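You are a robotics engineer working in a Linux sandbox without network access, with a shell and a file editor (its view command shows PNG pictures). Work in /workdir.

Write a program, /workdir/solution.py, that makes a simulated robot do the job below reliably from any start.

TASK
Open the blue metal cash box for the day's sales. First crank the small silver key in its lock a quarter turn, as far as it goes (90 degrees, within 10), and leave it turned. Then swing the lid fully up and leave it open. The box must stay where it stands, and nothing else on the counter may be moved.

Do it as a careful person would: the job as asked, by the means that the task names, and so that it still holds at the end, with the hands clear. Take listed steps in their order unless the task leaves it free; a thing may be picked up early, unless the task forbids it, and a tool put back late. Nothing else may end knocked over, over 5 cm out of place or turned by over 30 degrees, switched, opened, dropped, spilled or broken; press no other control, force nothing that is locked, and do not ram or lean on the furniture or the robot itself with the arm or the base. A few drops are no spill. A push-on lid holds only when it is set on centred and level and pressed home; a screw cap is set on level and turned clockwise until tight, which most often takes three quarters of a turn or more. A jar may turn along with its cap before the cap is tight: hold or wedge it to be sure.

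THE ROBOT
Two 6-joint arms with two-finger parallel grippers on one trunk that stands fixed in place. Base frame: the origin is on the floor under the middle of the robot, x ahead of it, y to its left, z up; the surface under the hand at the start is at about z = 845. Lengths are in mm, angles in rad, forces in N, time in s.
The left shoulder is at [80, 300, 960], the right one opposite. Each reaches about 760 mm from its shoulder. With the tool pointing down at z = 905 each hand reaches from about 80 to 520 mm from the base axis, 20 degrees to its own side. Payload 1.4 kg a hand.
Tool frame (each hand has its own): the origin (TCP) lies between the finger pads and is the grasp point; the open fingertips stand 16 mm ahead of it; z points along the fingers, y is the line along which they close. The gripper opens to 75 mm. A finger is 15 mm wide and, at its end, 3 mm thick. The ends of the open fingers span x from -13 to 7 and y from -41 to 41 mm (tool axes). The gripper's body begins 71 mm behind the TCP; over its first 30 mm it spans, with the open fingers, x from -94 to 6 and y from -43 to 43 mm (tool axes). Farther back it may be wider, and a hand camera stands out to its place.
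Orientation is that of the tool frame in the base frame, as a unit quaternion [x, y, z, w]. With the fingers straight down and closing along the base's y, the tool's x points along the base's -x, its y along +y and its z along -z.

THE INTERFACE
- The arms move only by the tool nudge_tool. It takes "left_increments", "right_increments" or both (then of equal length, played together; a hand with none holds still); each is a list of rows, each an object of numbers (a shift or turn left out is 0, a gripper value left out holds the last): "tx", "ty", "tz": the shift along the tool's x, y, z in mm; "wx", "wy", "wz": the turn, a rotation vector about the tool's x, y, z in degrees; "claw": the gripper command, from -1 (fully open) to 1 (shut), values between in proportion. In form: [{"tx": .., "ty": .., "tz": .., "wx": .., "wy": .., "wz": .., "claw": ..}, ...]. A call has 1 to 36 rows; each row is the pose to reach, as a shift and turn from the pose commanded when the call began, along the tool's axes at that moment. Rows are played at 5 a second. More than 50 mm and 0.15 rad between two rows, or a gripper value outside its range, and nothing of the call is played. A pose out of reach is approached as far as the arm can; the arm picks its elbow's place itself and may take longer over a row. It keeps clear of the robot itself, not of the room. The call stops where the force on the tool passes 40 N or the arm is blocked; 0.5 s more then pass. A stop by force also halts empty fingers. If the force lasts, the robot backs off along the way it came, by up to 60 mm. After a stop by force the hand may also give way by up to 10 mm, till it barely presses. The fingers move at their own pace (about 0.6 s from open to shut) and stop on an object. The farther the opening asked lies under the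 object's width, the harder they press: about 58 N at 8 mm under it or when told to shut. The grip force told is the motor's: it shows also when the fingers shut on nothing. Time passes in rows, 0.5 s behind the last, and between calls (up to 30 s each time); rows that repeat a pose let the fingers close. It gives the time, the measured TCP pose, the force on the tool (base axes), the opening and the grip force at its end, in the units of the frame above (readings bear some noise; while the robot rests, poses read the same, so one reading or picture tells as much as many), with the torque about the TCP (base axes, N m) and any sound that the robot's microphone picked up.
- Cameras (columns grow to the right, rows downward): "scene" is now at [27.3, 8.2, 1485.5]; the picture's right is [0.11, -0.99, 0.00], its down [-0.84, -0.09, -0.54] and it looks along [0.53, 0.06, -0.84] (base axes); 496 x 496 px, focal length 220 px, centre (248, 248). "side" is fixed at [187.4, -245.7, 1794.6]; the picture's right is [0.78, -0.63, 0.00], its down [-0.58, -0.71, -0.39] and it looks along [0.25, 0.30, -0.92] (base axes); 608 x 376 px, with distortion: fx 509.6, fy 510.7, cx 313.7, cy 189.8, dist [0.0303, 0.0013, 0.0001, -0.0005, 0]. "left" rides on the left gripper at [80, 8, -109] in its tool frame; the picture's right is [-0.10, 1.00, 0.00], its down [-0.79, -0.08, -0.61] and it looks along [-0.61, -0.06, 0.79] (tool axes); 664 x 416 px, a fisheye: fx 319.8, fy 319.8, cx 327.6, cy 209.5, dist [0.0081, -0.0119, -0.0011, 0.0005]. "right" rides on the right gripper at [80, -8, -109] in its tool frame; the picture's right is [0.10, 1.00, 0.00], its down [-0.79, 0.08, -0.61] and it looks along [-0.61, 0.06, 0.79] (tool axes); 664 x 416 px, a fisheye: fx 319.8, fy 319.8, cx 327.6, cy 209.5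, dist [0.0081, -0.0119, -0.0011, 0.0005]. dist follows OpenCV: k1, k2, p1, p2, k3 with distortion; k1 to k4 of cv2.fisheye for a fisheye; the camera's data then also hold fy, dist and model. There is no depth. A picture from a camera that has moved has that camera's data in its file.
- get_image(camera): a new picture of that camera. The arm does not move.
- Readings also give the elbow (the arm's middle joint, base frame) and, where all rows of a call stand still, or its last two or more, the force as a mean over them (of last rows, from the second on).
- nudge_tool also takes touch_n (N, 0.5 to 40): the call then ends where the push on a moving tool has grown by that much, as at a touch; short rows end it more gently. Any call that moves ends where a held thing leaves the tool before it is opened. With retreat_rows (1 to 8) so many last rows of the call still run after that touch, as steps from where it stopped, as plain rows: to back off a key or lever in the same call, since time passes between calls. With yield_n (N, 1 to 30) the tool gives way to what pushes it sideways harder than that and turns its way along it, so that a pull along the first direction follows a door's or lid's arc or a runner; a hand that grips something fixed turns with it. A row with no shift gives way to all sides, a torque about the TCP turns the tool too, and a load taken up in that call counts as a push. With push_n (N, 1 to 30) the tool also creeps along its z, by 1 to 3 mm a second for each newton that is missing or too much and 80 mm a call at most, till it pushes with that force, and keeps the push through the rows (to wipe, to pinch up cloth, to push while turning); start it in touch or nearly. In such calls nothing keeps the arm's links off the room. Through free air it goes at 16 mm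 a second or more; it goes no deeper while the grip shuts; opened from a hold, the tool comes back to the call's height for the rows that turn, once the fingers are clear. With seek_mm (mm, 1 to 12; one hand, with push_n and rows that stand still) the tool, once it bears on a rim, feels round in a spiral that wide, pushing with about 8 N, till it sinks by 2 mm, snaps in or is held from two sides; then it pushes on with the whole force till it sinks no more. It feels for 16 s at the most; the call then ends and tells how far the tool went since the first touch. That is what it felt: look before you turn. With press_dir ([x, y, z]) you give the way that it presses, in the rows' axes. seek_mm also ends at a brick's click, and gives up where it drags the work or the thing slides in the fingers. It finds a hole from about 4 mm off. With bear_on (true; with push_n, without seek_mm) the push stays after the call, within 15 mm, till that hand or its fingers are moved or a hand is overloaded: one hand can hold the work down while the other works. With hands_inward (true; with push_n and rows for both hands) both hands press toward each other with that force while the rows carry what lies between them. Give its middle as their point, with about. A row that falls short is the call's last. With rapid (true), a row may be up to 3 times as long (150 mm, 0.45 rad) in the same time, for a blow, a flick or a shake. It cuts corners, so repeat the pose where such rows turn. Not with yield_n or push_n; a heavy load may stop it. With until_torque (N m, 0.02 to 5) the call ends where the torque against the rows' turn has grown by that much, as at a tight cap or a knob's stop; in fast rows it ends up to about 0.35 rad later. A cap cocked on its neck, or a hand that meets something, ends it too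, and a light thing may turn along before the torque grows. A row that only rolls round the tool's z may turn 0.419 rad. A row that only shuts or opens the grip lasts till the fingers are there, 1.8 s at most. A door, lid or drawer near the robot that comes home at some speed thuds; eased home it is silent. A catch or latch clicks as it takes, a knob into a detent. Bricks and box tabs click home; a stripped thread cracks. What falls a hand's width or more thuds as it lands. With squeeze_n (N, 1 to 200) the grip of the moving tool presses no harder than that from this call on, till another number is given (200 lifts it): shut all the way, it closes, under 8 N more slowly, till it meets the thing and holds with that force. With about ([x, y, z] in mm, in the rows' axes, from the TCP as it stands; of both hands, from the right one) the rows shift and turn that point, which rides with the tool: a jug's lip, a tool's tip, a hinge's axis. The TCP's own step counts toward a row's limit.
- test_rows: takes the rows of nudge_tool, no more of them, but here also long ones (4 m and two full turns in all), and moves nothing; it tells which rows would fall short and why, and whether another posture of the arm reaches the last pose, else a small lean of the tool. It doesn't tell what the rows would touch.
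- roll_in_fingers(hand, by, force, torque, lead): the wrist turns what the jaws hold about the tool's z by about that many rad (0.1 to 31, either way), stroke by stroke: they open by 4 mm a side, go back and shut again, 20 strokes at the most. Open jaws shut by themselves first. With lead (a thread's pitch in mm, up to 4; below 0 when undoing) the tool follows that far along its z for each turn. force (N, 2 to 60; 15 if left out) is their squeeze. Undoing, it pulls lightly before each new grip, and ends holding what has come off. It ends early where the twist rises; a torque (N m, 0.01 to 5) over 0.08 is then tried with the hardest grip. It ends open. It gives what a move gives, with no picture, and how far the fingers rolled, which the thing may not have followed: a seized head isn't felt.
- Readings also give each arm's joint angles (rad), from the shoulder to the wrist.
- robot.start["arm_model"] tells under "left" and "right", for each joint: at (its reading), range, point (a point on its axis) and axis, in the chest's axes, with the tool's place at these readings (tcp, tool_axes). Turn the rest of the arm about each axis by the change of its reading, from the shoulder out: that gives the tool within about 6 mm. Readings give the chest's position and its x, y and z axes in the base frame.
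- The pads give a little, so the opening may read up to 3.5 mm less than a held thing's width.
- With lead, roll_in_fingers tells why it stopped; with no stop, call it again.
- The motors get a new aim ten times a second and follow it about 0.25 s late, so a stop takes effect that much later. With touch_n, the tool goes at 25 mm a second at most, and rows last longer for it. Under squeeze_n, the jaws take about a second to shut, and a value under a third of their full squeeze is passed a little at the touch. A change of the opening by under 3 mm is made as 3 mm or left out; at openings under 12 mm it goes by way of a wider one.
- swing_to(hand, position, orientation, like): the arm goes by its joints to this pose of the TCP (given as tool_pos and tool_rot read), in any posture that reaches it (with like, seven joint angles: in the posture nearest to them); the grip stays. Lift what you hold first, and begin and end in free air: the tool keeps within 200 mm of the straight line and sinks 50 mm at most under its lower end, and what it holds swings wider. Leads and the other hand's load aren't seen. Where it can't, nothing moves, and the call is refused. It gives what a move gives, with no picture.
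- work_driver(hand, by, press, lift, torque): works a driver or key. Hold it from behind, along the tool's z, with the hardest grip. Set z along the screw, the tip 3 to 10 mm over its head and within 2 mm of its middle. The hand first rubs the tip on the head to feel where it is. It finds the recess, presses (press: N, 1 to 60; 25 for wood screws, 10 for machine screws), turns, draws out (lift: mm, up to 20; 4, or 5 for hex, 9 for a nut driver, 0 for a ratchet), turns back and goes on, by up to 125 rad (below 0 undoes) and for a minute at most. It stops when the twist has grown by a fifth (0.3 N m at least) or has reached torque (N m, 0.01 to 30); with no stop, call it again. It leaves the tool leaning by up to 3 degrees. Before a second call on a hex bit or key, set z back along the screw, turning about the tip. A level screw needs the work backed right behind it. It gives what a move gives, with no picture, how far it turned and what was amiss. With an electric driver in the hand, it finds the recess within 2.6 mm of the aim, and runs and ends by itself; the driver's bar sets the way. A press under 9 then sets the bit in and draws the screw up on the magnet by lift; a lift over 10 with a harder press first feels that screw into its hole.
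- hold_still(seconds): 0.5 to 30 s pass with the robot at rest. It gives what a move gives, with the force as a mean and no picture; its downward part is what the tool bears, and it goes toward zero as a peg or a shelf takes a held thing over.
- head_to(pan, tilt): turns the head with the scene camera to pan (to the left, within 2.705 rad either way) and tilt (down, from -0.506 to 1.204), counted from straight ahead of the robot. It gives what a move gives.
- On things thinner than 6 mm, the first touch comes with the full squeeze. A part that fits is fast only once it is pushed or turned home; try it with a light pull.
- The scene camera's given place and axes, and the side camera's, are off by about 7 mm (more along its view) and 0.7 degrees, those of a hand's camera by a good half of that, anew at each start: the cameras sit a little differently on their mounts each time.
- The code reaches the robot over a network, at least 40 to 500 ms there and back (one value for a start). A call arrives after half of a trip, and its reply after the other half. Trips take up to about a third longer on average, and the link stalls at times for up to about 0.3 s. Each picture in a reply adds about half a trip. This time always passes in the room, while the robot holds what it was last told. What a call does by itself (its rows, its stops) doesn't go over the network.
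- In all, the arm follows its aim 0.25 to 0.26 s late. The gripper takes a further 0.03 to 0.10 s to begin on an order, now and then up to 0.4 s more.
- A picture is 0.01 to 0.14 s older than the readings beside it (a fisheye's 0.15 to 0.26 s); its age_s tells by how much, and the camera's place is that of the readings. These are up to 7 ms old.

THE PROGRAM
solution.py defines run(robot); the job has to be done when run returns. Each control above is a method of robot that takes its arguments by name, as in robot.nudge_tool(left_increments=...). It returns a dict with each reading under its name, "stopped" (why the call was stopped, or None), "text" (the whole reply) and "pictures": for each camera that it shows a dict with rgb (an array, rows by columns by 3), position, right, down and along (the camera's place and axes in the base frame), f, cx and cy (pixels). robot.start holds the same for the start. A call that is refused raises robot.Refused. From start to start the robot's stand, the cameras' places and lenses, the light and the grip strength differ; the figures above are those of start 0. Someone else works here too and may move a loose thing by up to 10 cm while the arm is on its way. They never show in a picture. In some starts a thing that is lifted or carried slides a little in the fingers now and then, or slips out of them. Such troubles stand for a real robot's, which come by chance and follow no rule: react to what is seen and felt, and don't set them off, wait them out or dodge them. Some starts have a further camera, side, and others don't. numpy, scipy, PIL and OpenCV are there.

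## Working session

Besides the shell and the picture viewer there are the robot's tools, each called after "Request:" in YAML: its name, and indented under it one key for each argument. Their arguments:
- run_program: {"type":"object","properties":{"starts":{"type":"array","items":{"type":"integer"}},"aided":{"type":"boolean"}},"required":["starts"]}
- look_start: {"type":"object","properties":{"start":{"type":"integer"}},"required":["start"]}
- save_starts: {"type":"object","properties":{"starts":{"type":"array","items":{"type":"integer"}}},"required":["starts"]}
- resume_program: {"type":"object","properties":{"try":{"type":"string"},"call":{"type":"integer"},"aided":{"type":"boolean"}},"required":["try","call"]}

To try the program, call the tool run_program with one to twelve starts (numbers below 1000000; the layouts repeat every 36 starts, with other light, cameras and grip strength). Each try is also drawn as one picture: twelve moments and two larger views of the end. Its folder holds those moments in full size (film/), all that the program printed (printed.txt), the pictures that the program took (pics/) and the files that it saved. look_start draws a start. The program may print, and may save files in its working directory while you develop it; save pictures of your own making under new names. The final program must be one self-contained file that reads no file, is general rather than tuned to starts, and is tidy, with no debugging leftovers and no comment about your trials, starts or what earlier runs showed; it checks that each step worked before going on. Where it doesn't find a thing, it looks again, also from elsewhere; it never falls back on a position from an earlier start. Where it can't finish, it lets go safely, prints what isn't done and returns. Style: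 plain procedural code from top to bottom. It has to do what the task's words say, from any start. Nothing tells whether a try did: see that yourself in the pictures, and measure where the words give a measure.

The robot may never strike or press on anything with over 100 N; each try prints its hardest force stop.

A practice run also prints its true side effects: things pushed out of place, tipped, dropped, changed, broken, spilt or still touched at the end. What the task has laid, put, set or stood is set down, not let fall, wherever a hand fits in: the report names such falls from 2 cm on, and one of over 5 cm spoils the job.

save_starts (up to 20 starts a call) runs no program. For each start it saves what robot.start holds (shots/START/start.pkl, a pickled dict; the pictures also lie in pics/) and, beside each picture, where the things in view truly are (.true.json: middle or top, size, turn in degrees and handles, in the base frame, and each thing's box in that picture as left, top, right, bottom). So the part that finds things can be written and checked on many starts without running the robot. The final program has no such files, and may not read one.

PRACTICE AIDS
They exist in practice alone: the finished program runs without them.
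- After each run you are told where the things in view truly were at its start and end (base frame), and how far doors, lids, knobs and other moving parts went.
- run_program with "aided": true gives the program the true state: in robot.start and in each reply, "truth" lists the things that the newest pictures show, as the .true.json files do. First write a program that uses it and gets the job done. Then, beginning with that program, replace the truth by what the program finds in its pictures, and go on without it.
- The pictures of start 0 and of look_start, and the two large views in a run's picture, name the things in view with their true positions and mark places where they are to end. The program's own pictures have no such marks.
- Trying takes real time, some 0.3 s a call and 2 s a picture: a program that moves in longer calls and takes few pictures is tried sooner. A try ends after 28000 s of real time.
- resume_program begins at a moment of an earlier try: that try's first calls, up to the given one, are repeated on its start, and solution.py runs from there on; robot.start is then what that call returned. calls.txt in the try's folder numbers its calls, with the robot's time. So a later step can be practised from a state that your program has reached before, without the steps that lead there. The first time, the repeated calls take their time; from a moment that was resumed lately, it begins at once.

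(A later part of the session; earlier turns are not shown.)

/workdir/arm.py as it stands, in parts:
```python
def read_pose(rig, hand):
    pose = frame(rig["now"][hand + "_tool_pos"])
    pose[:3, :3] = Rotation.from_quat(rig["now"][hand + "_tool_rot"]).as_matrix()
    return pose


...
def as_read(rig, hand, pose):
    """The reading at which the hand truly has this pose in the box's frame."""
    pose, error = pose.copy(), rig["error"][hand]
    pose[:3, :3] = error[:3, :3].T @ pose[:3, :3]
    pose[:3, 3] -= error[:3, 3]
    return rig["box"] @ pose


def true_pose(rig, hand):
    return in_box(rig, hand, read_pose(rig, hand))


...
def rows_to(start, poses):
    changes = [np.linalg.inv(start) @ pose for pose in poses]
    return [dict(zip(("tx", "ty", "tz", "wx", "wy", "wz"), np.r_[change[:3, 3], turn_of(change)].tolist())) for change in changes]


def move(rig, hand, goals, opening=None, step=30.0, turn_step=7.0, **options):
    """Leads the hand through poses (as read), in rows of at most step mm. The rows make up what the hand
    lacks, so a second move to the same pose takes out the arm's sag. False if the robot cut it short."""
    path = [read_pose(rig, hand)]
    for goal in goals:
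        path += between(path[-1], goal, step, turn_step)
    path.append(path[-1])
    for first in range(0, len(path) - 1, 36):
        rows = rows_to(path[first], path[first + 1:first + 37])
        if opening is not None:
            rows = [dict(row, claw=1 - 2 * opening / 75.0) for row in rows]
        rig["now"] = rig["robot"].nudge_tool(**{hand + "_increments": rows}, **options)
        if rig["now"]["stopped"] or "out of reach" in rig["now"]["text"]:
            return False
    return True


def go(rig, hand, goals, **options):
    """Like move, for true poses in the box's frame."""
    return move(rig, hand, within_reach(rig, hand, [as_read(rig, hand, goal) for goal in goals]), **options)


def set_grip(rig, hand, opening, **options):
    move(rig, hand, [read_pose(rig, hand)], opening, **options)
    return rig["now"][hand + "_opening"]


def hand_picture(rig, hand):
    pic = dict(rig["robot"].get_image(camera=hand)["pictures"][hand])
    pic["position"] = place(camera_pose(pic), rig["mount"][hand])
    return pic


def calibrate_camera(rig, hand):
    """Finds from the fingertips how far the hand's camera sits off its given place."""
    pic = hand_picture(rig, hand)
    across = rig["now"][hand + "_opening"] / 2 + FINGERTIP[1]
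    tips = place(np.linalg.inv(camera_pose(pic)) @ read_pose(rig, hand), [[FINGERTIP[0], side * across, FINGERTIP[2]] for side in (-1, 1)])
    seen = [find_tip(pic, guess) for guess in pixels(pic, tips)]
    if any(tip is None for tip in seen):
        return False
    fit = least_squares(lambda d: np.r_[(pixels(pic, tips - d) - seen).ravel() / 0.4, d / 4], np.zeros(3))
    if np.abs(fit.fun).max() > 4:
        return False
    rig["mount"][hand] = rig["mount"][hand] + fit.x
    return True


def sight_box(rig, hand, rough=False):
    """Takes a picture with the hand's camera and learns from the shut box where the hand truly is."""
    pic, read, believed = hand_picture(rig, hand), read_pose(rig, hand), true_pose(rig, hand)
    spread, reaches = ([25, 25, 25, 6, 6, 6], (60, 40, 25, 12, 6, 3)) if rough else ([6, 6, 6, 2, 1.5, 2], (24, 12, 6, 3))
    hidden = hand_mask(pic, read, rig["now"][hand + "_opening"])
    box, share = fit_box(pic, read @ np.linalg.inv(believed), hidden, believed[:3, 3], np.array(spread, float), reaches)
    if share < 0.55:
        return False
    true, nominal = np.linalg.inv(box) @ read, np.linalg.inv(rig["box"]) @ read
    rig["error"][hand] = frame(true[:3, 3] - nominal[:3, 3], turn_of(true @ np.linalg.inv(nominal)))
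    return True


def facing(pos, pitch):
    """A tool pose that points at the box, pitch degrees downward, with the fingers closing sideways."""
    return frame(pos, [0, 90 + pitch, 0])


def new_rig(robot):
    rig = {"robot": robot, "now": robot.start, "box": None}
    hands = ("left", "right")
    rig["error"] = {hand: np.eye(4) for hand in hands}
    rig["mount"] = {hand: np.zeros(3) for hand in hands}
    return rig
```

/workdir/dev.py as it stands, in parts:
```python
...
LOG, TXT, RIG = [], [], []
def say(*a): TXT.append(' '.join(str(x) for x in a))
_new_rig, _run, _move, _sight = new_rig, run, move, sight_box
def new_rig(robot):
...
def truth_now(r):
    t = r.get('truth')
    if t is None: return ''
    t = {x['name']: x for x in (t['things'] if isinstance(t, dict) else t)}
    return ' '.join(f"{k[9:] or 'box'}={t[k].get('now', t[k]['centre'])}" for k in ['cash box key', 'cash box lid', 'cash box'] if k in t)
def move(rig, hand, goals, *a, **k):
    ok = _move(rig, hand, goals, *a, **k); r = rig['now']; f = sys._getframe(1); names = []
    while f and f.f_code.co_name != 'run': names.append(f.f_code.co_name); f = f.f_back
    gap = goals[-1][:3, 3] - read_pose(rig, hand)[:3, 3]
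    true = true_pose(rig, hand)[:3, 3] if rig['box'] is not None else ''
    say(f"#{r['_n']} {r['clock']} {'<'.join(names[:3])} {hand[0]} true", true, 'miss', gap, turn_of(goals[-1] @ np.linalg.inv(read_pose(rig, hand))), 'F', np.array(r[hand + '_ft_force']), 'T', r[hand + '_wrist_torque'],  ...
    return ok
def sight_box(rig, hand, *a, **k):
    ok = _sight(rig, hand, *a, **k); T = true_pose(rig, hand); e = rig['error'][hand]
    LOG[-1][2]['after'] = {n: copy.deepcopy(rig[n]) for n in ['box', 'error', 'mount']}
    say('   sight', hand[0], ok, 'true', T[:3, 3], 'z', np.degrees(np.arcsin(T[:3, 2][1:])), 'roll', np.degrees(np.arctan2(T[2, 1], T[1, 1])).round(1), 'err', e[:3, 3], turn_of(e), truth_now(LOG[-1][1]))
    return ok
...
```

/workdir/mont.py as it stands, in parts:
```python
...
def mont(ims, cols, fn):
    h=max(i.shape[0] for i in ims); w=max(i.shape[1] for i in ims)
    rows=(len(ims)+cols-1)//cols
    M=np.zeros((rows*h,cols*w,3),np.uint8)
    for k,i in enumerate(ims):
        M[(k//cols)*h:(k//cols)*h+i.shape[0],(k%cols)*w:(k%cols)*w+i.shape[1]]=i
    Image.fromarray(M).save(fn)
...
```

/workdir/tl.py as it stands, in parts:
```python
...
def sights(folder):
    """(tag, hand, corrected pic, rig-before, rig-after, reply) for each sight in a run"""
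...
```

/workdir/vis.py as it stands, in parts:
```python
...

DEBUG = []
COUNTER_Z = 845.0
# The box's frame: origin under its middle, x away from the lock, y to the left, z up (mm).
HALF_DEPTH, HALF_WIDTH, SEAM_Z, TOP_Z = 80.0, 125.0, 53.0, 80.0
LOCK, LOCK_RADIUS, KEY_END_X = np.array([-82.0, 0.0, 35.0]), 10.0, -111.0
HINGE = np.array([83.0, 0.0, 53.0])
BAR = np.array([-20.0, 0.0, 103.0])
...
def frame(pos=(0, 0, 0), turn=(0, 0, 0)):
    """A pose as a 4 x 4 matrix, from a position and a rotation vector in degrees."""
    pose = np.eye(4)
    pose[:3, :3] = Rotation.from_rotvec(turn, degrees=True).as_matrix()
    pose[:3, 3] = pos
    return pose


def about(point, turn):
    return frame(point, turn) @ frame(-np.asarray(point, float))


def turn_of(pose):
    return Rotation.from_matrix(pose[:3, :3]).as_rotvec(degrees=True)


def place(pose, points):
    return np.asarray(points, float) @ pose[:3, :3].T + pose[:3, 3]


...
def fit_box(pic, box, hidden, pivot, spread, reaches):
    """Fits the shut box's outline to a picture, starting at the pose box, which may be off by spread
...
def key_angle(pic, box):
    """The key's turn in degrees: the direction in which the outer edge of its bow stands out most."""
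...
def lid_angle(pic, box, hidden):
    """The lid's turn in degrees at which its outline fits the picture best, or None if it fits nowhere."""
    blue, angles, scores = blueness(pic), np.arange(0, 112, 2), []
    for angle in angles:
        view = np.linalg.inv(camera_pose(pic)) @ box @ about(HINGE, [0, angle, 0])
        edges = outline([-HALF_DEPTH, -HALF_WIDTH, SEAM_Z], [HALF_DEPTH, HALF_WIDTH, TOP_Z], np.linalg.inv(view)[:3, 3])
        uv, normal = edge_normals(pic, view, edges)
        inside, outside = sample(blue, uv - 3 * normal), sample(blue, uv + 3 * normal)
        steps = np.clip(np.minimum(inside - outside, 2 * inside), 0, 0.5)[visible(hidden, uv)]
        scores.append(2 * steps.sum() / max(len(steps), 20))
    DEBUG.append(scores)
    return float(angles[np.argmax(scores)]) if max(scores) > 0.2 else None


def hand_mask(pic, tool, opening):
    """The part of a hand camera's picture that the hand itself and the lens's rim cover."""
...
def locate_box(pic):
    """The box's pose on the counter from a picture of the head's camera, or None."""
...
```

```bash
cd /workdir; python - <<'EOF'
s=open('vis.py').read()
s=s.replace("DEBUG = []\n","").replace("    DEBUG.append(scores)\n","")
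open('vis.py','w').write(s)
s=open('arm.py').read()
s=s.replace('''lacks, so a second move to the same pose takes out the arm's sag. False if the robot cut it short."""''','''lacks, so a second move to the same pose takes out the arm's sag. False if it was stopped or ended far off."""''')
s=s.replace('''        if rig["now"]["stopped"] or "out of reach" in rig["now"]["text"]:
            return False
    return True
''','''        if rig["now"]["stopped"]:
            return False
    gap = np.linalg.inv(read_pose(rig, hand)) @ path[-1]
    return np.linalg.norm(gap[:3, 3]) < 45 and np.linalg.norm(turn_of(gap)) < 20
''')
s=s.replace("(24, 12, 6, 3))","(20, 12, 8, 5, 3))").replace("(60, 40, 25, 12, 6, 3)","(60, 40, 25, 12, 8, 5, 3)")
a=s.index('def facing(')
s=s[:a]+'''def settle(rig, hand, goal, tolerance):
    """Brings the hand to a true pose by turns of moving and looking, to within tolerance (mm along the box's axes)."""
    for _ in range(6):
        if not (go(rig, hand, [goal], step=10) and sight_box(rig, hand)):
            return False
        miss = np.abs(true_pose(rig, hand) - goal)[:3, 3] / tolerance
        if miss.max() < 1:
            return True
    return miss.max() < 2


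def back_off(rig, hand, opening, distance):
    """Lets go and draws the hand back along its fingers."""
    set_grip(rig, hand, opening, squeeze_n=200)
    return move(rig, hand, [read_pose(rig, hand) @ frame([0, 0, -distance])], step=12)
'''
open('arm.py','w').write(s)
EOF
cat > job.py <<'EOF'


def facing(pos, pitch):
    """A tool pose that points at the box, pitch degrees downward, with the fingers closing sideways."""
    return frame(pos, [0, 90 + pitch, 0])


def at_key(roll, pitch, back=0.0):
    """The left hand with a finger on each side of the key's bow."""
    return facing([KEY_END_X + 7, 0, LOCK[2]], pitch) @ frame(turn=[0, 0, roll]) @ frame([4, 0, -8 - back])


def at_handle(lid, back=0.0):
    """The right hand at the handle's bar, with the lid that many degrees open."""
    pitch, heading = np.radians([55 + lid / 6, 15])
    z = np.array([np.cos(pitch) * np.cos(heading), np.sin(heading), -np.sin(pitch) * np.cos(heading)])
    y = -np.array([np.sin(pitch), 0, np.cos(pitch)])
    pose = frame(place(about(HINGE, [0, lid, 0]), BAR) - (5 + back) * z)
    pose[:3, :3] = np.c_[np.cross(y, z), y, z]
    return pose


def at_side(lid, back=0.0):
    """The left hand with one finger under and one over the lid's left edge."""
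    swing = about(HINGE, [0, lid, 0])
    z = (frame(turn=[0, 0, -60]) @ facing([0, 0, 0], 10))[:3, 2]
    x = np.cross(swing[:3, 2], z)
    x /= np.linalg.norm(x)
    pose = frame(place(swing, [-37, HALF_WIDTH, (SEAM_Z + TOP_Z) / 2]) + (20 - back) * z)
    pose[:3, :3] = np.c_[x, np.cross(z, x), z]
    return pose


def prepare_hand(rig, hand):
    """Lifts the hand to its resting place above the counter and calibrates its camera there."""
    for shift in ([-10, 0, 110], [-40, 0, 20], [70, 0, 30], [-30, 0, 30]):
        if move(rig, hand, [frame(shift) @ read_pose(rig, hand)], opening=75) and calibrate_camera(rig, hand):
            rig["rest"][hand] = read_pose(rig, hand)
            return True
    return False


def find_box(rig):
    """Looks for the shut box with the head's camera, turning the head if need be."""
    for pan in (None, 0.0, 0.4, -0.4):
        if pan is not None:
            rig["now"] = rig["robot"].head_to(pan=pan, tilt=0.9)
        box = locate_box(rig["robot"].get_image(camera="scene")["pictures"]["scene"])
        if box is not None:
            rig["box"] = box
            return True
    return False


def crank(rig, angle):
    """Turns the key from angle to its stop. The jaws stay a little apart, like a slot, so that the box isn't
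    dragged; the hand points down just enough to keep the wrist off the robot's body."""
    for pitch in (12, 15, 18, 21):
        turn = [at_key(roll, pitch) for roll in np.linspace(angle, 106, 16)]
        rows = rows_to(read_pose(rig, "left"), [as_read(rig, "left", frame([0, 0, -6]) @ pose) for pose in turn])
        if "short" not in rig["robot"].test_rows(left_increments=rows)["text"]:
            break
    slot = 3.2 + 17 * np.tan(np.radians(pitch))
    if settle(rig, "left", at_key(angle, pitch, 28), [8, 5, 6]) and settle(rig, "left", turn[0], [2.5, 1.5, 2.5]):
        if set_grip(rig, "left", slot, squeeze_n=12) < slot + 6:
            go(rig, "left", turn[1:])
    return back_off(rig, "left", 24, 30) and go(rig, "left", [frame([-10, 0, 20]) @ at_key(50, 20, 30)])


def turn_key(rig, attempt):
    """Turns the key with the left hand until its camera shows the key at the stop."""
    if not find_box(rig):
        return False
    way_in = [facing([-150, 150, 155], 60), facing([-150, (0, 40, -30)[attempt], 135], 50)]
    turned = False
    if go(rig, "left", way_in) and sight_box(rig, "left", rough=True):
        for turns in range(3):
            if not (go(rig, "left", [facing([-145, 0, 80], 25)], opening=30) and sight_box(rig, "left")):
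                break
            angle = key_angle(*hand_view(rig, "left")[:2])
            say("key", angle)
            turned = angle >= 85
            if turned or turns == 2 or not crank(rig, max(angle, 0)):
                break
    go(rig, "left", way_in[::-1])
    move(rig, "left", [rig["rest"]["left"]])
    return turned


def handle_angle(rig):
    """How far the lid is open, told by where the right hand holds the handle's bar."""
    (x, _, z), (x0, _, z0) = place(true_pose(rig, "right"), [0, 0, 5]) - HINGE, BAR - HINGE
    return np.degrees(np.arctan2(z, -x) - np.arctan2(z0, -x0))


def raise_lid(rig):
    """Takes the handle with the right hand and lifts the lid ajar. True once the left camera shows it so."""
    if not (go(rig, "right", [at_handle(0, 70)], opening=20) and sight_box(rig, "right", rough=True)
            and settle(rig, "right", at_handle(0, 25), [8, 12, 8]) and settle(rig, "right", at_handle(0), [2.5, 8, 2.5])):
        return False
    set_grip(rig, "right", 0, squeeze_n=25)
    for _ in range(5):
        angle = handle_angle(rig)
        if not 3 < rig["now"]["right_opening"] < 10:
            return False
        if angle > 25:
            seen = lid_angle(*hand_view(rig, "left"))
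            say("lid", angle, seen)
            return seen is not None and abs(seen - angle) < 10
        if not go(rig, "right", [at_handle(lid) for lid in np.linspace(angle, 31, 7)[1:]], step=10):
            return False
    return False


def take_lid(rig):
    """Slides the left hand's jaws round the edge of the raised lid and brings the lower finger up to it."""
    angle = handle_angle(rig)
    if (go(rig, "left", [at_side(angle, 50), at_side(angle)], step=12) and 3 < rig["now"]["right_opening"] < 10
            and go(rig, "left", [at_side(angle + 4)], opening=42, step=12, squeeze_n=200)):
        return True
    back_off(rig, "left", 70, 70)
    return False


def swing_lid(rig):
    """Carries the lid over its dead point between the left hand's loose jaws and eases it onto its stop."""
    carried = (go(rig, "left", [at_side(lid) for lid in (*range(38, 68, 5), *range(68, 93, 3))], step=12)
               and go(rig, "left", [at_side(lid) for lid in range(93, 100)], opening=52, step=12))
    back_off(rig, "left", 72, 90)
    return carried


def lid_is_open(rig):
    """Whether the left camera or, failing that, the head's shows the lid standing beyond its dead point."""
    seen = lid_angle(*hand_view(rig, "left"))
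    pic = rig["robot"].get_image(camera="scene")["pictures"]["scene"]
    say("open", seen, lid_angle(pic, rig["box"], np.zeros(pic["rgb"].shape[:2], np.uint8)))
    if (seen or 0) >= 90:
        return True
    return (lid_angle(pic, rig["box"], np.zeros(pic["rgb"].shape[:2], np.uint8)) or 0) >= 84


def open_lid(rig, attempt):
    """The right hand lifts the lid by its handle; the left, which reaches farther round, swings it fully up."""
    if not find_box(rig):
        return False
    beside, above = frame([0, 0, 20 + 20 * attempt]) @ at_side(30, 100), frame([0, -100, 40]) @ at_handle(0, 70)
    opened = False
    if go(rig, "left", [beside], opening=66) and sight_box(rig, "left", rough=True) and settle(rig, "left", at_side(28, 60), 10):
        taken = go(rig, "right", [above]) and raise_lid(rig) and take_lid(rig)
        if not taken and rig["now"]["right_opening"] < 10:
            go(rig, "right", [at_handle(lid) for lid in np.linspace(handle_angle(rig), 0, 12)[1:]], step=10)
        back_off(rig, "right", 20, 50)
        move(rig, "right", [frame([-40, -150, 20]) @ read_pose(rig, "right"), rig["rest"]["right"]])
        if taken:
            swing_lid(rig)
            opened = lid_is_open(rig)
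    go(rig, "left", [beside])
    move(rig, "left", [rig["rest"]["left"]])
    return opened


def run(robot):
    rig = {"robot": robot, "now": robot.start, "box": None, "rest": {},
           "error": {hand: np.eye(4) for hand in HANDS}, "mount": {hand: np.zeros(3) for hand in HANDS}}
    RIG.append(rig)
    key_turned = lid_open = False
    try:
        if all(prepare_hand(rig, hand) for hand in HANDS):
            key_turned = any(turn_key(rig, attempt) for attempt in range(3))
            lid_open = key_turned and any(open_lid(rig, attempt) for attempt in range(3))
    except robot.Refused as refusal:
        print("The robot refused a call:", refusal)
        for hand in HANDS:
            back_off(rig, hand, 24 if rig["now"][hand + "_opening"] < 24 else 72, 50)
    if lid_open:
        print("Done: the key is turned and the lid is open.")
    else:
        print("Not done: the lid isn't open" + ("." if key_turned else ", and the key isn't turned."))
EOF
python - <<'EOF'
s=open('/workdir/arm.py').read()
s=s.replace('''def calibrate_camera(''','''def hand_view(rig, hand):
    """A new picture of the hand's camera, the box's pose as that hand would read it, and what the hand hides."""
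    pic, read = hand_picture(rig, hand), read_pose(rig, hand)
    return pic, read @ np.linalg.inv(true_pose(rig, hand)), hand_mask(pic, read, rig["now"][hand + "_opening"])


def calibrate_camera(''')
s=s.replace('''    pic, read, believed = hand_picture(rig, hand), read_pose(rig, hand), true_pose(rig, hand)
''','''    read, pivot = read_pose(rig, hand), true_pose(rig, hand)[:3, 3]
''').replace('''    hidden = hand_mask(pic, read, rig["now"][hand + "_opening"])
    box, share = fit_box(pic, read @ np.linalg.inv(believed), hidden, believed[:3, 3], np.array(spread, float), reaches)
''','''    box, share = fit_box(*hand_view(rig, hand), pivot, np.array(spread, float), reaches)
''')
open('/workdir/arm.py','w').write(s)
s=open('/workdir/vis.py').read()
s=s.replace("COUNTER_Z = 845.0",'HANDS = ("left", "right")\nCOUNTER_Z = 845.0')
open('/workdir/vis.py','w').write(s)
d=open('/workdir/dev.py').read()
d=d.replace("_new_rig, _run, _move, _sight = new_rig, run, move, sight_box","_run, _move, _sight, _fit = run, move, sight_box, fit_box\nSHARE = []\ndef fit_box(*a):\n    r = _fit(*a); SHARE.append(round(r[1], 2)); return r")
d=d.replace("def new_rig(robot):\n    RIG.append(_new_rig(robot)); return RIG[-1]\n","")
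d=d.replace("say('   sight', hand[0], ok,","say('   sight', hand[0], ok, SHARE[-1],")
d=d.replace('''return ' '.join(f"{k[9:] or 'box'}={t[k].get('now', t[k]['centre'])}" for k''','''return ' '.join(f"{k[9:] or 'box'}={t[k].get('now', t[k]['centre'][:2] + [t[k].get('yaw')])}" for k''')
d=d.replace("r['stopped'] or '',","'' if ok else 'FAILED', r['stopped'] or '',")
open('/workdir/dev.py','w').write(d)
EOF
cat vis.py arm.py job.py dev.py > solution.py; python -c "import solution"
```

```text
(no output)
```

Request:
run_program:
  starts: [4,0,2]
  aided: true

```text
start 4: the program ran to its end; ended at 97 s after 56 calls; force stops 0; side effects: none; picture: runs/008_start4/film.png
truly, at the start (base frame, mm): cash box key middle [381.0, 0.0, 885.0], turned to -0.0 degrees (shut 0.0, open 90.0); cash box lid middle [468.0, 0.0, 920.0], turned to -0.0 degrees (shut 0.0, open 100.0); soy sauce bottle middle [630.0, -315.0, 942.0], turned -160.0 degrees; fish sauce bottle middle [640.0, -230.0, 930.0], turned -50.0 degrees; credit slip middle [650.0, 322.0, 846.0], its own corners [[585.0, 286.0, 845.0], [712.0, 282.0, 845.0], [715.0, 358.0, 845.0], [588.0, 362.0, 845.0]], 100% lying open; empty refill bottle middle [650.0, 225.0, 942.0], turned -90.0 degrees; soy sauce bottle middle [645.0, -400.0, 942.0], turned 70.0 degrees; soy sauce cap middle [630.0, -315.0, 1033.0], turned -160.0 degrees; fish sauce cap middle [640.0, -230.0, 1011.0], turned -50.0 degrees; kitchen scale tare button middle [619.0, -105.0, 864.0], slid to -0.0 (shut 0.0, open 2.0); soy sauce bottle middle [635.0, -480.0, 942.0], turned 25.0 degrees; coin middle [680.0, 400.0, 846.0], turned -40.0 degrees; refill bottle cap middle [650.0, 225.0, 1033.0], turned -90.0 degrees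; soy sauce cap middle [645.0, -400.0, 1033.0], turned 70.0 degrees; cash box middle [468.0, 0.0, 873.0], turned -90.0 degrees; soy sauce cap middle [635.0, -480.0, 1033.0], turned 25.0 degrees
truly, at the end (base frame, mm): cash box key middle [384.0, -5.0, 880.0], turned to 90.0 degrees (shut 0.0, open 90.0); cash box lid middle [590.0, -1.0, 976.0], turned to 100.0 degrees (shut 0.0, open 100.0); soy sauce cap middle [630.0, -315.0, 1033.0], turned -160.0 degrees; soy sauce bottle middle [630.0, -315.0, 942.0], turned -160.0 degrees; fish sauce cap middle [640.0, -230.0, 1011.0], turned -50.0 degrees; fish sauce bottle middle [640.0, -230.0, 930.0], turned -50.0 degrees; refill bottle cap middle [650.0, 225.0, 1033.0], turned -90.0 degrees; soy sauce cap middle [645.0, -400.0, 1033.0], turned 70.0 degrees; empty refill bottle middle [650.0, 225.0, 942.0], turned -90.0 degrees; soy sauce bottle middle [645.0, -400.0, 942.0], turned 70.0 degrees; credit slip middle [650.0, 322.0, 846.0], its own corners [[585.0, 286.0, 845.0], [712.0, 282.0, 845.0], [715.0, 358.0, 845.0], [588.0, 362.0, 845.0]], 100% lying open; soy sauce cap middle [635.0, -480.0, 1033.0], turned 25.0 degrees; coin middle [625.0, 440.0, 846.0], turned -90.0 degrees; soy sauce bottle middle [635.0, -480.0, 942.0], turned 25.0 degrees; kitchen scale tare button middle [619.0, -105.0, 864.0], slid to -0.0 (shut 0.0, open 2.0); cash box middle [471.0, -1.0, 873.0], turned -90.0 degrees
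truly, parts that move: cash box key turns from 0 (shut) to 90 (open) degrees: -0 at the start, -0 to 90 on the way, 90 at the end; cash box lid turns from 0 (shut) to 100 (open) degrees: -0 at the start, -0 to 100 on the way, 100 at the end; kitchen scale tare button slides from 0 (shut) to 2 (open) mm: -0 at the start, -0 to -0 on the way, -0 at the end
Done: the key is turned and the lid is open.

start 0: the program ran to its end; ended at 6 s after 9 calls; force stops 0; side effects: none; picture: runs/008_start0/film.png
truly, at the start (base frame, mm): cash box key middle [381.0, -50.0, 885.0], turned to -0.0 degrees (shut 0.0, open 90.0); cash box lid middle [468.0, -50.0, 920.0], turned to -0.0 degrees (shut 0.0, open 100.0); soy sauce bottle middle [630.0, -365.0, 942.0], turned -160.0 degrees; fish sauce bottle middle [640.0, -280.0, 930.0], turned -50.0 degrees; coin middle [625.0, 390.0, 846.0], turned -90.0 degrees; credit slip middle [650.0, 272.0, 846.0], its own corners [[585.0, 236.0, 845.0], [712.0, 232.0, 845.0], [715.0, 308.0, 845.0], [588.0, 312.0, 845.0]], 100% lying open; cash box middle [468.0, -50.0, 873.0], turned -90.0 degrees; kitchen scale tare button middle [619.0, -155.0, 864.0], slid to -0.0 (shut 0.0, open 2.0); fish sauce cap middle [640.0, -280.0, 1011.0], turned -50.0 degrees; soy sauce cap middle [630.0, -365.0, 1033.0], turned -160.0 degrees; empty refill bottle middle [650.0, 175.0, 942.0], turned -90.0 degrees; coin middle [680.0, 350.0, 846.0], turned -40.0 degrees; soy sauce bottle middle [645.0, -450.0, 942.0], turned 70.0 degrees; top counter drawer middle [589.0, 488.0, 731.0], slid to 0.0 (shut 0.0, open 475.0); refill bottle cap middle [650.0, 175.0, 1033.0], turned -90.0 degrees; soy sauce cap middle [645.0, -450.0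, 1033.0], turned 70.0 degrees
truly, at the end (base frame, mm): cash box key middle [381.0, -50.0, 885.0], turned to -0.0 degrees (shut 0.0, open 90.0); cash box lid middle [468.0, -50.0, 920.0], turned to -0.0 degrees (shut 0.0, open 100.0); soy sauce cap middle [630.0, -365.0, 1033.0], turned -160.0 degrees; fish sauce cap middle [640.0, -280.0, 1011.0], turned -50.0 degrees; soy sauce bottle middle [630.0, -365.0, 942.0], turned -160.0 degrees; coin middle [625.0, 390.0, 846.0], turned -90.0 degrees; fish sauce bottle middle [640.0, -280.0, 930.0], turned -50.0 degrees; refill bottle cap middle [650.0, 175.0, 1033.0], turned -90.0 degrees; empty refill bottle middle [650.0, 175.0, 942.0], turned -90.0 degrees; credit slip middle [650.0, 272.0, 846.0], its own corners [[585.0, 236.0, 845.0], [712.0, 232.0, 845.0], [715.0, 308.0, 845.0], [588.0, 312.0, 845.0]], 100% lying open; soy sauce cap middle [645.0, -450.0, 1033.0], turned 70.0 degrees; cash box middle [468.0, -50.0, 873.0], turned -90.0 degrees; soy sauce bottle middle [645.0, -450.0, 942.0], turned 70.0 degrees; coin middle [680.0, 350.0, 846.0], turned -40.0 degrees; kitchen scale tare button middle [619.0, -155.0, 864.0], slid to -0.0 (shut 0.0, open 2.0); soy sauce cap middle [635.0, -530.0, 1033.0], turned 25.0 degrees
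truly, parts that move: cash box key turns from 0 (shut) to 90 (open) degrees: -0 at the start, -0 to -0 on the way, -0 at the end; cash box lid turns from 0 (shut) to 100 (open) degrees: -0 at the start, -0 to -0 on the way, -0 at the end; kitchen scale tare button slides from 0 (shut) to 2 (open) mm: -0 at the start, -0 to -0 on the way, -0 at the end; top counter drawer slides from 0 (shut) to 475 (open) mm: 0 at the start, 0 to 0 on the way, 0 at the end
Not done: the lid isn't open, and the key isn't turned.

start 2: the program ran to its end; ended at 104 s after 60 calls; force stops 0; side effects: none; picture: runs/008_start2/film.png
truly, at the start (base frame, mm): cash box key middle [431.0, 0.0, 885.0], turned to -0.0 degrees (shut 0.0, open 90.0); cash box lid middle [518.0, 0.0, 920.0], turned to -0.0 degrees (shut 0.0, open 100.0); soy sauce bottle middle [680.0, -315.0, 942.0], turned -160.0 degrees; credit slip middle [700.0, 322.0, 846.0], its own corners [[635.0, 286.0, 845.0], [762.0, 282.0, 845.0], [765.0, 358.0, 845.0], [638.0, 362.0, 845.0]], 100% lying open; fish sauce bottle middle [690.0, -230.0, 930.0], turned -50.0 degrees; coin middle [675.0, 440.0, 846.0], turned -90.0 degrees; empty refill bottle middle [700.0, 225.0, 942.0], turned -90.0 degrees; soy sauce bottle middle [695.0, -400.0, 942.0], turned 70.0 degrees; soy sauce cap middle [680.0, -315.0, 1033.0], turned -160.0 degrees; cash box middle [518.0, 0.0, 873.0], turned -90.0 degrees; fish sauce cap middle [690.0, -230.0, 1011.0], turned -50.0 degrees; kitchen scale tare button middle [669.0, -105.0, 864.0], slid to -0.0 (shut 0.0, open 2.0); soy sauce bottle middle [685.0, -480.0, 942.0], turned 25.0 degrees; refill bottle cap middle [700.0, 225.0, 1033.0], turned -90.0 degrees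; coin middle [730.0, 400.0, 846.0], turned -40.0 degrees; soy sauce cap middle [695.0, -400.0, 1033.0], turned 70.0 degrees
truly, at the end (base frame, mm): cash box key middle [437.0, 2.0, 880.0], turned to 90.0 degrees (shut 0.0, open 90.0); cash box lid middle [643.0, 1.0, 976.0], turned to 100.0 degrees (shut 0.0, open 100.0); soy sauce cap middle [680.0, -315.0, 1033.0], turned -160.0 degrees; soy sauce bottle middle [680.0, -315.0, 942.0], turned -160.0 degrees; fish sauce cap middle [690.0, -230.0, 1011.0], turned -50.0 degrees; refill bottle cap middle [700.0, 225.0, 1033.0], turned -90.0 degrees; fish sauce bottle middle [690.0, -230.0, 930.0], turned -50.0 degrees; empty refill bottle middle [700.0, 225.0, 942.0], turned -90.0 degrees; soy sauce bottle middle [695.0, -400.0, 942.0], turned 70.0 degrees; credit slip middle [700.0, 322.0, 846.0], its own corners [[635.0, 286.0, 845.0], [762.0, 282.0, 845.0], [765.0, 358.0, 845.0], [638.0, 362.0, 845.0]], 100% lying open; coin middle [675.0, 440.0, 846.0], turned -90.0 degrees; soy sauce cap middle [685.0, -480.0, 1033.0], turned 25.0 degrees; cash box middle [524.0, 4.0, 873.0], turned -92.0 degrees; soy sauce bottle middle [685.0, -480.0, 942.0], turned 25.0 degrees; kitchen scale tare button middle [669.0, -105.0, 864.0], slid to -0.0 (shut 0.0, open 2.0); coin middle [730.0, 400.0, 846.0], turned -40.0 degrees
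truly, parts that move: cash box key turns from 0 (shut) to 90 (open) degrees: -0 at the start, -0 to 90 on the way, 90 at the end; cash box lid turns from 0 (shut) to 100 (open) degrees: -0 at the start, -0 to 100 on the way, 100 at the end; kitchen scale tare button slides from 0 (shut) to 2 (open) mm: -0 at the start, -0 to -0 on the way, -0 at the end; left counter cupboard door turns from 0 (shut) to 108 (open) degrees: 0 at the start, 0 to 0 on the way, 0 at the end; top counter drawer slides from 0 (shut) to 475 (open) mm: 0 at the start, 0 to 0 on the way, 0 at the end
Done: the key is turned and the lid is open.
```

```bash
cd /workdir; cat runs/008_start0/log.txt; echo; cut -c1-230 runs/008_start4/log.txt | grep -v "^#.* r true" | sed 's/ T \[[^]]*\]//' ; echo; cut -c1-230 runs/008_start2/log.txt | sed 's/ T \[[^]]*\]//' | grep -v "^#.* r true"; python - <<'EOF'
from tl import *
ims=[]
for s in sights('runs/008_start0'):
    ims.append(s['pic']['rgb'])
mont(ims,2,'z.png')
EOF
```

```text
#1 1.6 prepare_hand<<genexpr> l true  miss [0.6 0.  4.9] [ 0. -1. -0.] F [-1.9 -0.2 -2.3] T [0.04, -0.06, 0.01] o 75.0 0.1 q [ 0 23 74 83 90  0]  
#3 3.2 prepare_hand<<genexpr> r true  miss [0.6 0.1 6.3] [-0. -1.  0.] F [ 0.8 -0.3 -2.3] T [-0.01, -0.02, -0.02] o 75.0 0.0 q [ 0 23 75 83 90  0]  
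#5 4.5 prepare_hand<<genexpr> r true  miss [-3.5  0.  -2.8] [0.  1.  0.1] F [3.  0.3 0.6] T [0.02, -0.03, -0.04] o 75.0 0.1 q [ 0 14 82 84 90  0]  
#7 5.5 prepare_hand<<genexpr> r true  miss [51.3  0.  19.2] [ 0.   0.7 -0.1] F [-4.8  0.5 -2.9] T [-0.02, -0.05, -0.03] o 75.0 0.1 q [ 0 18 74 87 90  0] FAILED  right hand out of reach, approached as far as the arm can: row 2 (row 2: joint 4 at its end (1 is at the shoulder); short by 27.0 mm and 0.0 rad)
#8 6.3 prepare_hand<<genexpr> r true  miss [-28.4   0.2  29.5] [-0.  -0.3  0.1] F [2.  0.  0.1] T [-0.01, -0.04, -0.01] o 75.0 0.0 q [ 0 18 74 88 90  0]   right hand out of reach, approached as far as the arm can: row 1 (row 1: joint 4 at its end (1 is at the shoulder); short by 17.0 mm and 0.0 rad)

#1 1.6 prepare_hand<<genexpr> l true  miss [0.6 0.7 6.4] [-0.  -0.9  0.1] F [-0.1 -0.3 -1.4] o 74.9 0.2 q [ 0 23 75 83 90  0]  
#6 7.6 go<turn_key<<genexpr> l true [-151.2    3.5  139.5] miss [ 1.2 -3.5 -4.5] [-0.2  0.4  0.1] F [-1.1  4.2 -0.9] o 74.9 0.0 q [ 57  11  96  48 123  49]  
   sight l True 0.91 true [-141.2   14.1  135.3] z [  2.7 -49.3] roll 4.4 err [10.  10.6 -4.3] [ 4.1 -0.1 -0.9] key=-0.0 lid=-0.0 box=[468.0, 0.0, -90.0]
#8 9.8 go<turn_key<<genexpr> l true [-141.3   -4.3   84.5] miss [-3.6  4.3 -4.5] [ 1.   0.5 -0.1] F [-0.3 -0.2  2.7] o 30.4 0.1 q [ 66   9 124   3 145  47]  
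   sight l True 1.0 true [-138.4   -5.    84.1] z [  0.4 -25.3] roll -0.9 err [13.   9.8 -4.7] [ 4.3  0.7 -0.2] key=-0.0 lid=-0.0 box=[468.0, 0.0, -90.0]
key 0.0
#12 12.6 go<settle<crank l true [-139.5   -0.2   37.4] miss [-0.5  0.2  1.2] [-0.1  0.  -0.1] F [ 0.3 -0.6  3. ] o 30.4 0.0 q [ 70  21 139 -41 156  31]  
   sight l True 0.94 true [-139.2   -0.8   35.8] z [  0.5 -11. ] roll 0.1 err [13.3  9.2 -6.2] [ 4.3 -0.2  0.2] key=-0.0 lid=-0.0 box=[468.0, 0.0, -90.0]
#14 14.5 go<settle<crank l true [-115.8    2.5   32.2] miss [ 3.1 -2.6  0.5] [-0.3  0.4 -0.2] F [-2.2  1.5  1.3] o 30.4 0.1 q [ 66  23 138 -45 152  27]  
   sight l True 0.92 true [-118.     0.8   31.1] z [  0.  -11.9] roll 0.3 err [11.1  7.4 -7.3] [ 4.3  0.2 -0.1] key=-0.0 lid=-0.0 box=[468.0, 0.0, -90.0]
#16 15.9 go<settle<crank l true [-112.3    0.8   32.2] miss [-0.3 -0.8  0.5] [-0.4  0.2 -0.1] F [-1.9  3.1  2. ] o 30.4 0.0 q [ 65  23 137 -45 151  27]  
   sight l True 0.91 true [-112.6    0.5   32.2] z [  0.2 -12. ] roll 0.3 err [10.9  7.2 -7.4] [ 4.2  0.3 -0.1] key=-0.0 lid=-0.0 box=[468.0, 0.0, -90.0]
#18 19.0 set_grip<crank<turn_key l true [-112.7    0.    31.2] miss [0.1 0.5 1. ] [-0.2 -0.5  0.4] F [-1.3  1.7  1.3] o 7.3 0.1 q [ 65  23 137 -45 151  26]  
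#19 25.9 go<crank<turn_key l true [-110.1    3.9   33.8] miss [-1.5 -0.   4. ] [ 2.7 -0.5 -0.4] F [-0.7 -1.2 -0.5] o 9.2 15.2 q [ 69  37 128 -46 155 -72]  
#20 27.2 set_grip<back_off<crank l true [-110.     3.8   35.6] miss [-0.1  0.1 -1.8] [-2.3  0.2  0.3] F [0.1 2.6 1. ] o 24.1 0.1 q [ 69  37 128 -46 155 -75]  
#21 28.7 back_off<crank<turn_key l true [-137.6    1.9   40.6] miss [-1.7  2.3  1.2] [-0.5  0.2  0. ] F [ 1.6 -1.7 -1.9] o 24.1 0.1 q [ 73  35 129 -39 159 -69]  
#22 31.4 go<crank<turn_key l true [-154.     4.9   64.6] miss [ 3.4 -1.9  1. ] [-0.6  0.3 -0.1] F [ 0.  -0.8 -2.4] o 24.1 0.1 q [ 72  17 125  -6 153  -3]  
#23 34.0 go<turn_key<<genexpr> l true [-143.1   -1.5   82.2] miss [-1.8  1.5 -2.2] [ 0.3 -0.1  0.2] F [ 0.3 -2.7 -1.5] o 30.4 0.1 q [ 66   7 126   2 144  45]  
   sight l True 0.95 true [-143.3   -3.1   84.5] z [  0.1 -25.5] roll -0.2 err [10.8  5.6 -5. ] [4.4 0.8 0.3] key=90.0 lid=-0.0 box=[468.0, 1.0, -91.0]
key 90.0
#26 37.5 go<turn_key<<genexpr> l true [-147.8  149.7  154.8] miss [-2.2  0.4  0.2] [ 0.5  0.2 -0.3] F [ 0.3 -1.1  1.7] o 30.4 0.2 q [ 33 -12 112  51 103  31]  
#27 39.6 turn_key<<genexpr> l true [-84.5 304.6 139.8] miss [ 2.9 -0.7 -1. ] [ 0.2 -0.  -0. ] F [-4.9 -0.8 -2.3] o 30.4 0.1 q [ 0 23 76 83 90  0]  
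#29 45.1 go<open_lid<<genexpr> l true [-55.1 194.2 155.8] miss [ 1.4 -0.9  3. ] [-0.5 -0.4 -0.1] F [-4.4 -4.4 -1.4] o 66.3 0.1 q [  -6   -5  133   14   17 -110]  
   sight l True 0.95 true [-51.3 187.9 150.9] z [-66.6 -15.1] roll 93.8 err [14.6 -0.7 -9.9] [1.5 1.8 0.2] key=90.0 lid=-0.0 box=[468.0, 1.0, -91.0]
#31 47.2 go<settle<open_lid l true [-33.5 160.5 133.4] miss [-2.9 -1.4 -5.2] [0.1 0.7 0.2] F [-0.3  1.2  1.7] o 66.3 0.1 q [  3  -2 151 -45  32 -79]  
   sight l True 0.99 true [-30.1 163.5 132.3] z [-58.1  -9.2] roll 85.1 err [ 17.9   2.2 -11. ] [1.1 1.7 1. ] key=90.0 lid=-0.0 box=[468.0, 1.0, -91.0]
   sight r True 0.95 true [-60.2 -30.9 160.2] z [ 13.9 -54. ] roll -91.4 err [  6.  -10.1  -4.6] [-1.3  1.2 -1.1] key=90.0 lid=-0.0 box=[468.0, 1.0, -91.0]
   sight r True 0.89 true [-33.5  -5.8 130.2] z [ 15.7 -52.4] roll -89.2 err [  8.3 -10.6  -5. ] [-1.1  2.2 -0.7] key=90.0 lid=-0.0 box=[468.0, 1.0, -91.0]
   sight r True 0.98 true [-23.5   5.6 106.8] z [ 15.5 -51.7] roll -89.8 err [ 8.3 -6.9 -7.4] [-1.1  1.4 -0.8] key=90.0 lid=-0.0 box=[468.0, 1.0, -91.0]
lid 30.770848153936736 28.0
#44 68.0 go<take_lid<open_lid l true [ -6.6 109.1 117.8] miss [ 3.3 -1.3  4.7] [-0.3 -0.8  0.1] F [-3.6  1.2  0.9] o 66.3 0.1 q [ 13   7 145 -48  42 -74]  
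#45 69.3 go<take_lid<open_lid l true [  0.6 107.7 123.7] miss [1.4 0.2 5.3] [ 0.1 -0.4 -0.3] F [-3.3  1.8 -1.7] o 42.2 0.0 q [ 13   7 142 -47  42 -70]  
#49 82.0 go<swing_lid<open_lid l true [109.  104.5 166.3] miss [1.6 3.4 2.7] [-0.4 -0.8 -0.1] F [-5.2 -0.7 -3.5] o 42.2 0.1 q [  8  25 100 -20  37 -16]  
#50 84.3 go<swing_lid<open_lid l true [127.6 108.3 181.9] miss [ -2.6  -0.3 -16. ] [0.6 2.7 0.2] F [-5.6 -0.1 -0.9] o 52.1 0.0 q [  7  28  93 -21  35  -7]  
#51 86.0 set_grip<back_off<swing_lid l true [127.7 107.5 182.2] miss [-0.1  0.8 -0.3] [-0.  0. -0.] F [-0.5  0.2  0.1] o 72.3 0.1 q [  7  28  93 -21  35  -8]  
#52 88.5 back_off<swing_lid<open_lid l true [ 89.2 187.2 186.3] miss [-5.2 -1.5  5.9] [ 0.2 -0.6 -0.2] F [ 4.6 -0.4 -0.7] o 72.3 0.1 q [ -4  20 103 -18  25 -12]  
open 102.0 100.0
#55 92.1 go<open_lid<<genexpr> l true [-55.2 194.5 162.1] miss [ 1.6 -1.3 -3.5] [ 0.1 -0.7  0.4] F [3.7 0.3 0.8] o 72.3 0.0 q [ -5 -15 149 -23  24 -84]  
#56 97.2 open_lid<<genexpr> l true [-80.7 297.2 134.4] miss [ 2.7  1.4 -1.5] [0.  0.9 0.5] F [-5.3  0.1 -2.1] o 72.3 0.0 q [ 1 22 76 82 90  0]  

#1 1.7 prepare_hand<<genexpr> l true  miss [-0.7 -0.6  5.4] [ 0.1 -0.7 -0.1] F [-0.1  1.  -1.1] o 75.0 0.1 q [ 0 23 74 83 90  0]  
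#6 7.9 go<turn_key<<genexpr> l true [-154.9    4.4  138.6] miss [ 4.8 -4.4 -3.6] [-0.   0.4  0.4] F [-1.5  3.7 -1.9] o 75.0 0.0 q [ 51  15  92  45 120  42]  
   sight l True 0.94 true [-148.5   15.7  134.3] z [  1.9 -50.2] roll 3.0 err [ 6.4 11.3 -4.3] [ 3.   0.7 -0.3] key=-0.0 lid=-0.0 box=[518.0, 0.0, -90.0]
#8 10.1 go<turn_key<<genexpr> l true [-138.8   -5.2   86.6] miss [-6.2  5.3 -6.6] [ 1.1  0.5 -0.5] F [0.3 0.3 2.6] o 30.0 0.0 q [ 59  14 120  -5 140  36]  
   sight l True 0.97 true [-135.5   -6.2   86.8] z [  0.5 -26.3] roll -0.9 err [ 9.7 10.3 -4.1] [3.1 2.6 0.1] key=-0.0 lid=-0.0 box=[518.0, 0.0, -90.0]
key 0.0
#12 13.1 go<settle<crank l true [-140.8    0.    36.8] miss [ 0.8 -0.   1.8] [-0.2 -0.1  0.1] F [-0.1  0.6  4.5] o 30.0 0.0 q [ 62  27 136 -54 150  19]  
   sight l True 0.94 true [-140.1    0.1   34.9] z [ -0.1 -10.3] roll 0.4 err [10.5 10.4 -6. ] [3.2 0.8 0.1] key=-0.0 lid=-0.0 box=[518.0, 0.0, -90.0]
#14 15.1 go<settle<crank l true [-115.1    1.7   31.9] miss [ 2.4 -1.7  0.8] [-0.2  0.5  0.2] F [-1.9  2.2  1.6] o 30.0 0.1 q [ 58  28 133 -52 145  19]  
   sight l True 0.95 true [-117.    -0.5   31.1] z [ -0.6 -11.4] roll 0.0 err [ 8.6  8.2 -6.8] [ 3.   0.7 -0.2] key=-0.0 lid=-0.0 box=[518.0, 0.0, -90.0]
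#16 16.7 go<settle<crank l true [-112.4    1.1   29.7] miss [-0.3 -1.1  3.1] [-0.6 -0.3  0.1] F [-1.7  1.7 -1.5] o 30.0 0.1 q [ 58  28 132 -49 145  19]  
   sight l True 0.94 true [-113.     1.1   29.4] z [  0.  -12.4] roll 0.6 err [ 8.   8.2 -7.1] [ 3.1  0.8 -0.3] key=-0.0 lid=-0.0 box=[518.0, 0.0, -90.0]
#18 18.3 go<settle<crank l true [-112.8    0.9   29.4] miss [ 0.2 -0.9  3.4] [-0.7 -0.5  0. ] F [-0.7  0.  -2. ] o 30.0 0.1 q [ 58  28 132 -49 145  19]  
   sight l True 0.97 true [-112.7    1.    29.4] z [  0.1 -12.5] roll 0.9 err [ 8.1  8.2 -7.1] [ 3.2  0.8 -0.3] key=-0.0 lid=-0.0 box=[518.0, 0.0, -90.0]
#20 19.9 go<settle<crank l true [-112.5   -0.2   31.7] miss [-0.2  0.2  1.1] [ 0.1 -0.  -0. ] F [ 0.6 -0.1 -1.5] o 30.0 0.1 q [ 58  28 132 -49 145  20]  
   sight l True 0.95 true [-111.9    0.5   31.4] z [  0.1 -12.1] roll -0.2 err [ 8.6  9.  -7.4] [ 3.1  0.8 -0.2] key=-0.0 lid=-0.0 box=[518.0, 0.0, -90.0]
#22 22.6 set_grip<crank<turn_key l true [-111.5    0.9   31.7] miss [-0.4 -0.4 -0.3] [ 0.  -0.1  0. ] F [-0.3 -1.9 -1.4] o 8.1 0.1 q [ 58  28 132 -49 145  20]  
#23 29.7 go<crank<turn_key l true [-113.1    3.6   35.4] miss [1.5 0.2 2.4] [ 1.1 -0.7 -0.2] F [ 0.  -1.2 -0.2] o 8.7 12.8 q [ 62  40 123 -50 149 -81]  
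#24 31.1 set_grip<back_off<crank l true [-112.7    3.2   35.9] miss [-0.4  0.4 -0.5] [-1.4  0.   0.3] F [ 0.3  0.2 -0.3] o 23.7 0.1 q [ 62  40 123 -50 149 -82]  
#25 32.6 back_off<crank<turn_key l true [-138.3    1.1   44.7] miss [-3.7  2.4 -2.6] [ 0.5  0.7 -0.1] F [ 1.8 -2.9 -3.8] o 23.7 0.1 q [ 66  38 126 -48 153 -80]  
#26 35.5 go<crank<turn_key l true [-154.6    3.4   65.4] miss [ 4.  -0.3  0.2] [-0.1  0.3 -0.2] F [ 0.5 -3.3 -2.6] o 23.7 0.0 q [ 65  21 123 -16 148 -13]  
#27 38.0 go<turn_key<<genexpr> l true [-142.    -1.9   83. ] miss [-3.  2. -3.] [0.2 0.3 0.1] F [ 0.7 -3.  -0.8] o 29.7 0.2 q [ 59  12 122  -5 140  36]  
   sight l True 0.94 true [-142.2  -13.2   86.5] z [  2.3 -26.8] roll -0.0 err [ 8.4 -2.3 -3.9] [3.2 3.  2.4] key=90.0 lid=-0.0 box=[518.0, 5.0, -93.0]
key 90.0
#30 41.9 go<turn_key<<genexpr> l true [-150.2  153.2  153.9] miss [ 0.2 -3.2  1. ] [ 0.7  0.4 -0. ] F [ 2.1 -1.8  1.7] o 29.7 0.1 q [ 27  -6 109  45 100  22]  
#31 43.9 turn_key<<genexpr> l true [-133.6  296.7  139.7] miss [3.3 0.3 1.2] [-0.1 -0.2 -0.2] F [-7.4 -0.9 -3.7] o 29.7 0.0 q [ 0 23 76 83 91  0]  
#33 49.4 go<open_lid<<genexpr> l true [-53.8 191.6 160.4] miss [ 0.1  1.8 -1.8] [-0.4 -0.  -0.1] F [-2.6 -3.   0. ] o 65.7 0.1 q [  -7    5  125    4   19 -106]  
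   sight l True 0.98 true [-53.5 197.  158.5] z [-63.1 -13.3] roll 90.4 err [ 8.7  3.1 -5.8] [-0.   1.9  0.1] key=90.0 lid=-0.0 box=[518.0, 5.0, -93.0]
#35 52.0 go<settle<open_lid l true [-34.1 162.3 132.5] miss [-2.4 -3.  -4.3] [0.3 0.3 0.5] F [-0.4  0.7  2.1] o 65.7 0.1 q [  1  10 136 -38  28 -84]  
   sight l True 0.99 true [-32.8 165.  131.4] z [-58.7  -9.7] roll 85.7 err [ 9.9  5.8 -6.9] [0.1 1.8 0.5] key=90.0 lid=-0.0 box=[518.0, 5.0, -93.0]
   sight r True 0.91 true [-68.9 -11.9 179.3] z [ 17.9 -49.6] roll -92.6 err [-5.1 10.7 11.2] [ 1.2 -2.3  1.9] key=90.0 lid=-0.0 box=[518.0, 5.0, -93.0]
   sight r True 0.95 true [-36.1  -1.9 130.4] z [ 15.1 -51.6] roll -90.2 err [-3.5 13.9  8.3] [ 1.3 -2.4  2.2] key=90.0 lid=-0.0 box=[518.0, 5.0, -93.0]
   sight r True 0.95 true [-21.2  -0.9 107.9] z [ 15.3 -51.5] roll -88.8 err [-3.2 13.5  8.4] [ 1.4 -2.5  2.3] key=90.0 lid=-0.0 box=[518.0, 5.0, -93.0]
lid 25.740382184200122 32.0
#48 74.1 go<take_lid<open_lid l true [-11.2 108.6 109.6] miss [ 1.8 -0.7  4.2] [ 0.1 -0.5 -0.3] F [-2.7  1.4  1.7] o 65.7 0.2 q [ 10  19 133 -47  38 -81]  
#49 75.5 go<take_lid<open_lid l true [ -3.3 107.4 115.9] miss [-1.4  0.6  4.9] [-0.4 -0.1 -0.1] F [-1.  -0.3 -1.4] o 41.7 0.0 q [ 10  19 130 -43  38 -78]  
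#53 88.1 go<swing_lid<open_lid l true [105.7 103.6 167.3] miss [5.  4.  1.7] [ 0.  -1.  -0.1] F [-6.  -0.5 -1.6] o 41.7 0.4 q [  7  38  80 -10  35 -18]  
#54 90.5 go<swing_lid<open_lid l true [128.3 108.6 182.3] miss [ -3.4  -0.5 -16.3] [0.2 2.6 0.4] F [-6.7  0.1 -0.7] o 51.6 0.1 q [  6  43  69  -8  33 -11]  
#55 92.7 set_grip<back_off<swing_lid l true [127.9 107.4 182.6] miss [ 0.5  1.2 -0.3] [0.  0.1 0. ] F [ 0.1 -0.3  0.2] o 71.7 0.1 q [  6  43  69  -8  33 -11]  
#56 95.2 back_off<swing_lid<open_lid l true [ 90.1 185.9 183.3] miss [-6.5 -0.7 11.1] [ 0.1 -1.3 -0.3] F [ 5.8 -0.8  0.3] o 71.7 0.2 q [ -3  34  81  -6  25 -16]  
open 102.0 102.0
#59 99.0 go<open_lid<<genexpr> l true [-57.  194.7 160.9] miss [ 3.4 -1.6 -2.4] [ 0.5 -0.5 -0.1] F [ 3.6 -0.1  0.1] o 71.7 0.1 q [ -5   1 136 -24  23 -86]  
#60 104.2 open_lid<<genexpr> l true [-145.5  294.4  140.4] miss [ 2.7 -1.1 -2.5] [-0.1  1.3  0.7] F [-7.4 -0.9 -3.2] o 71.7 0.0 q [ 0 21 76 82 91 -1]  
```

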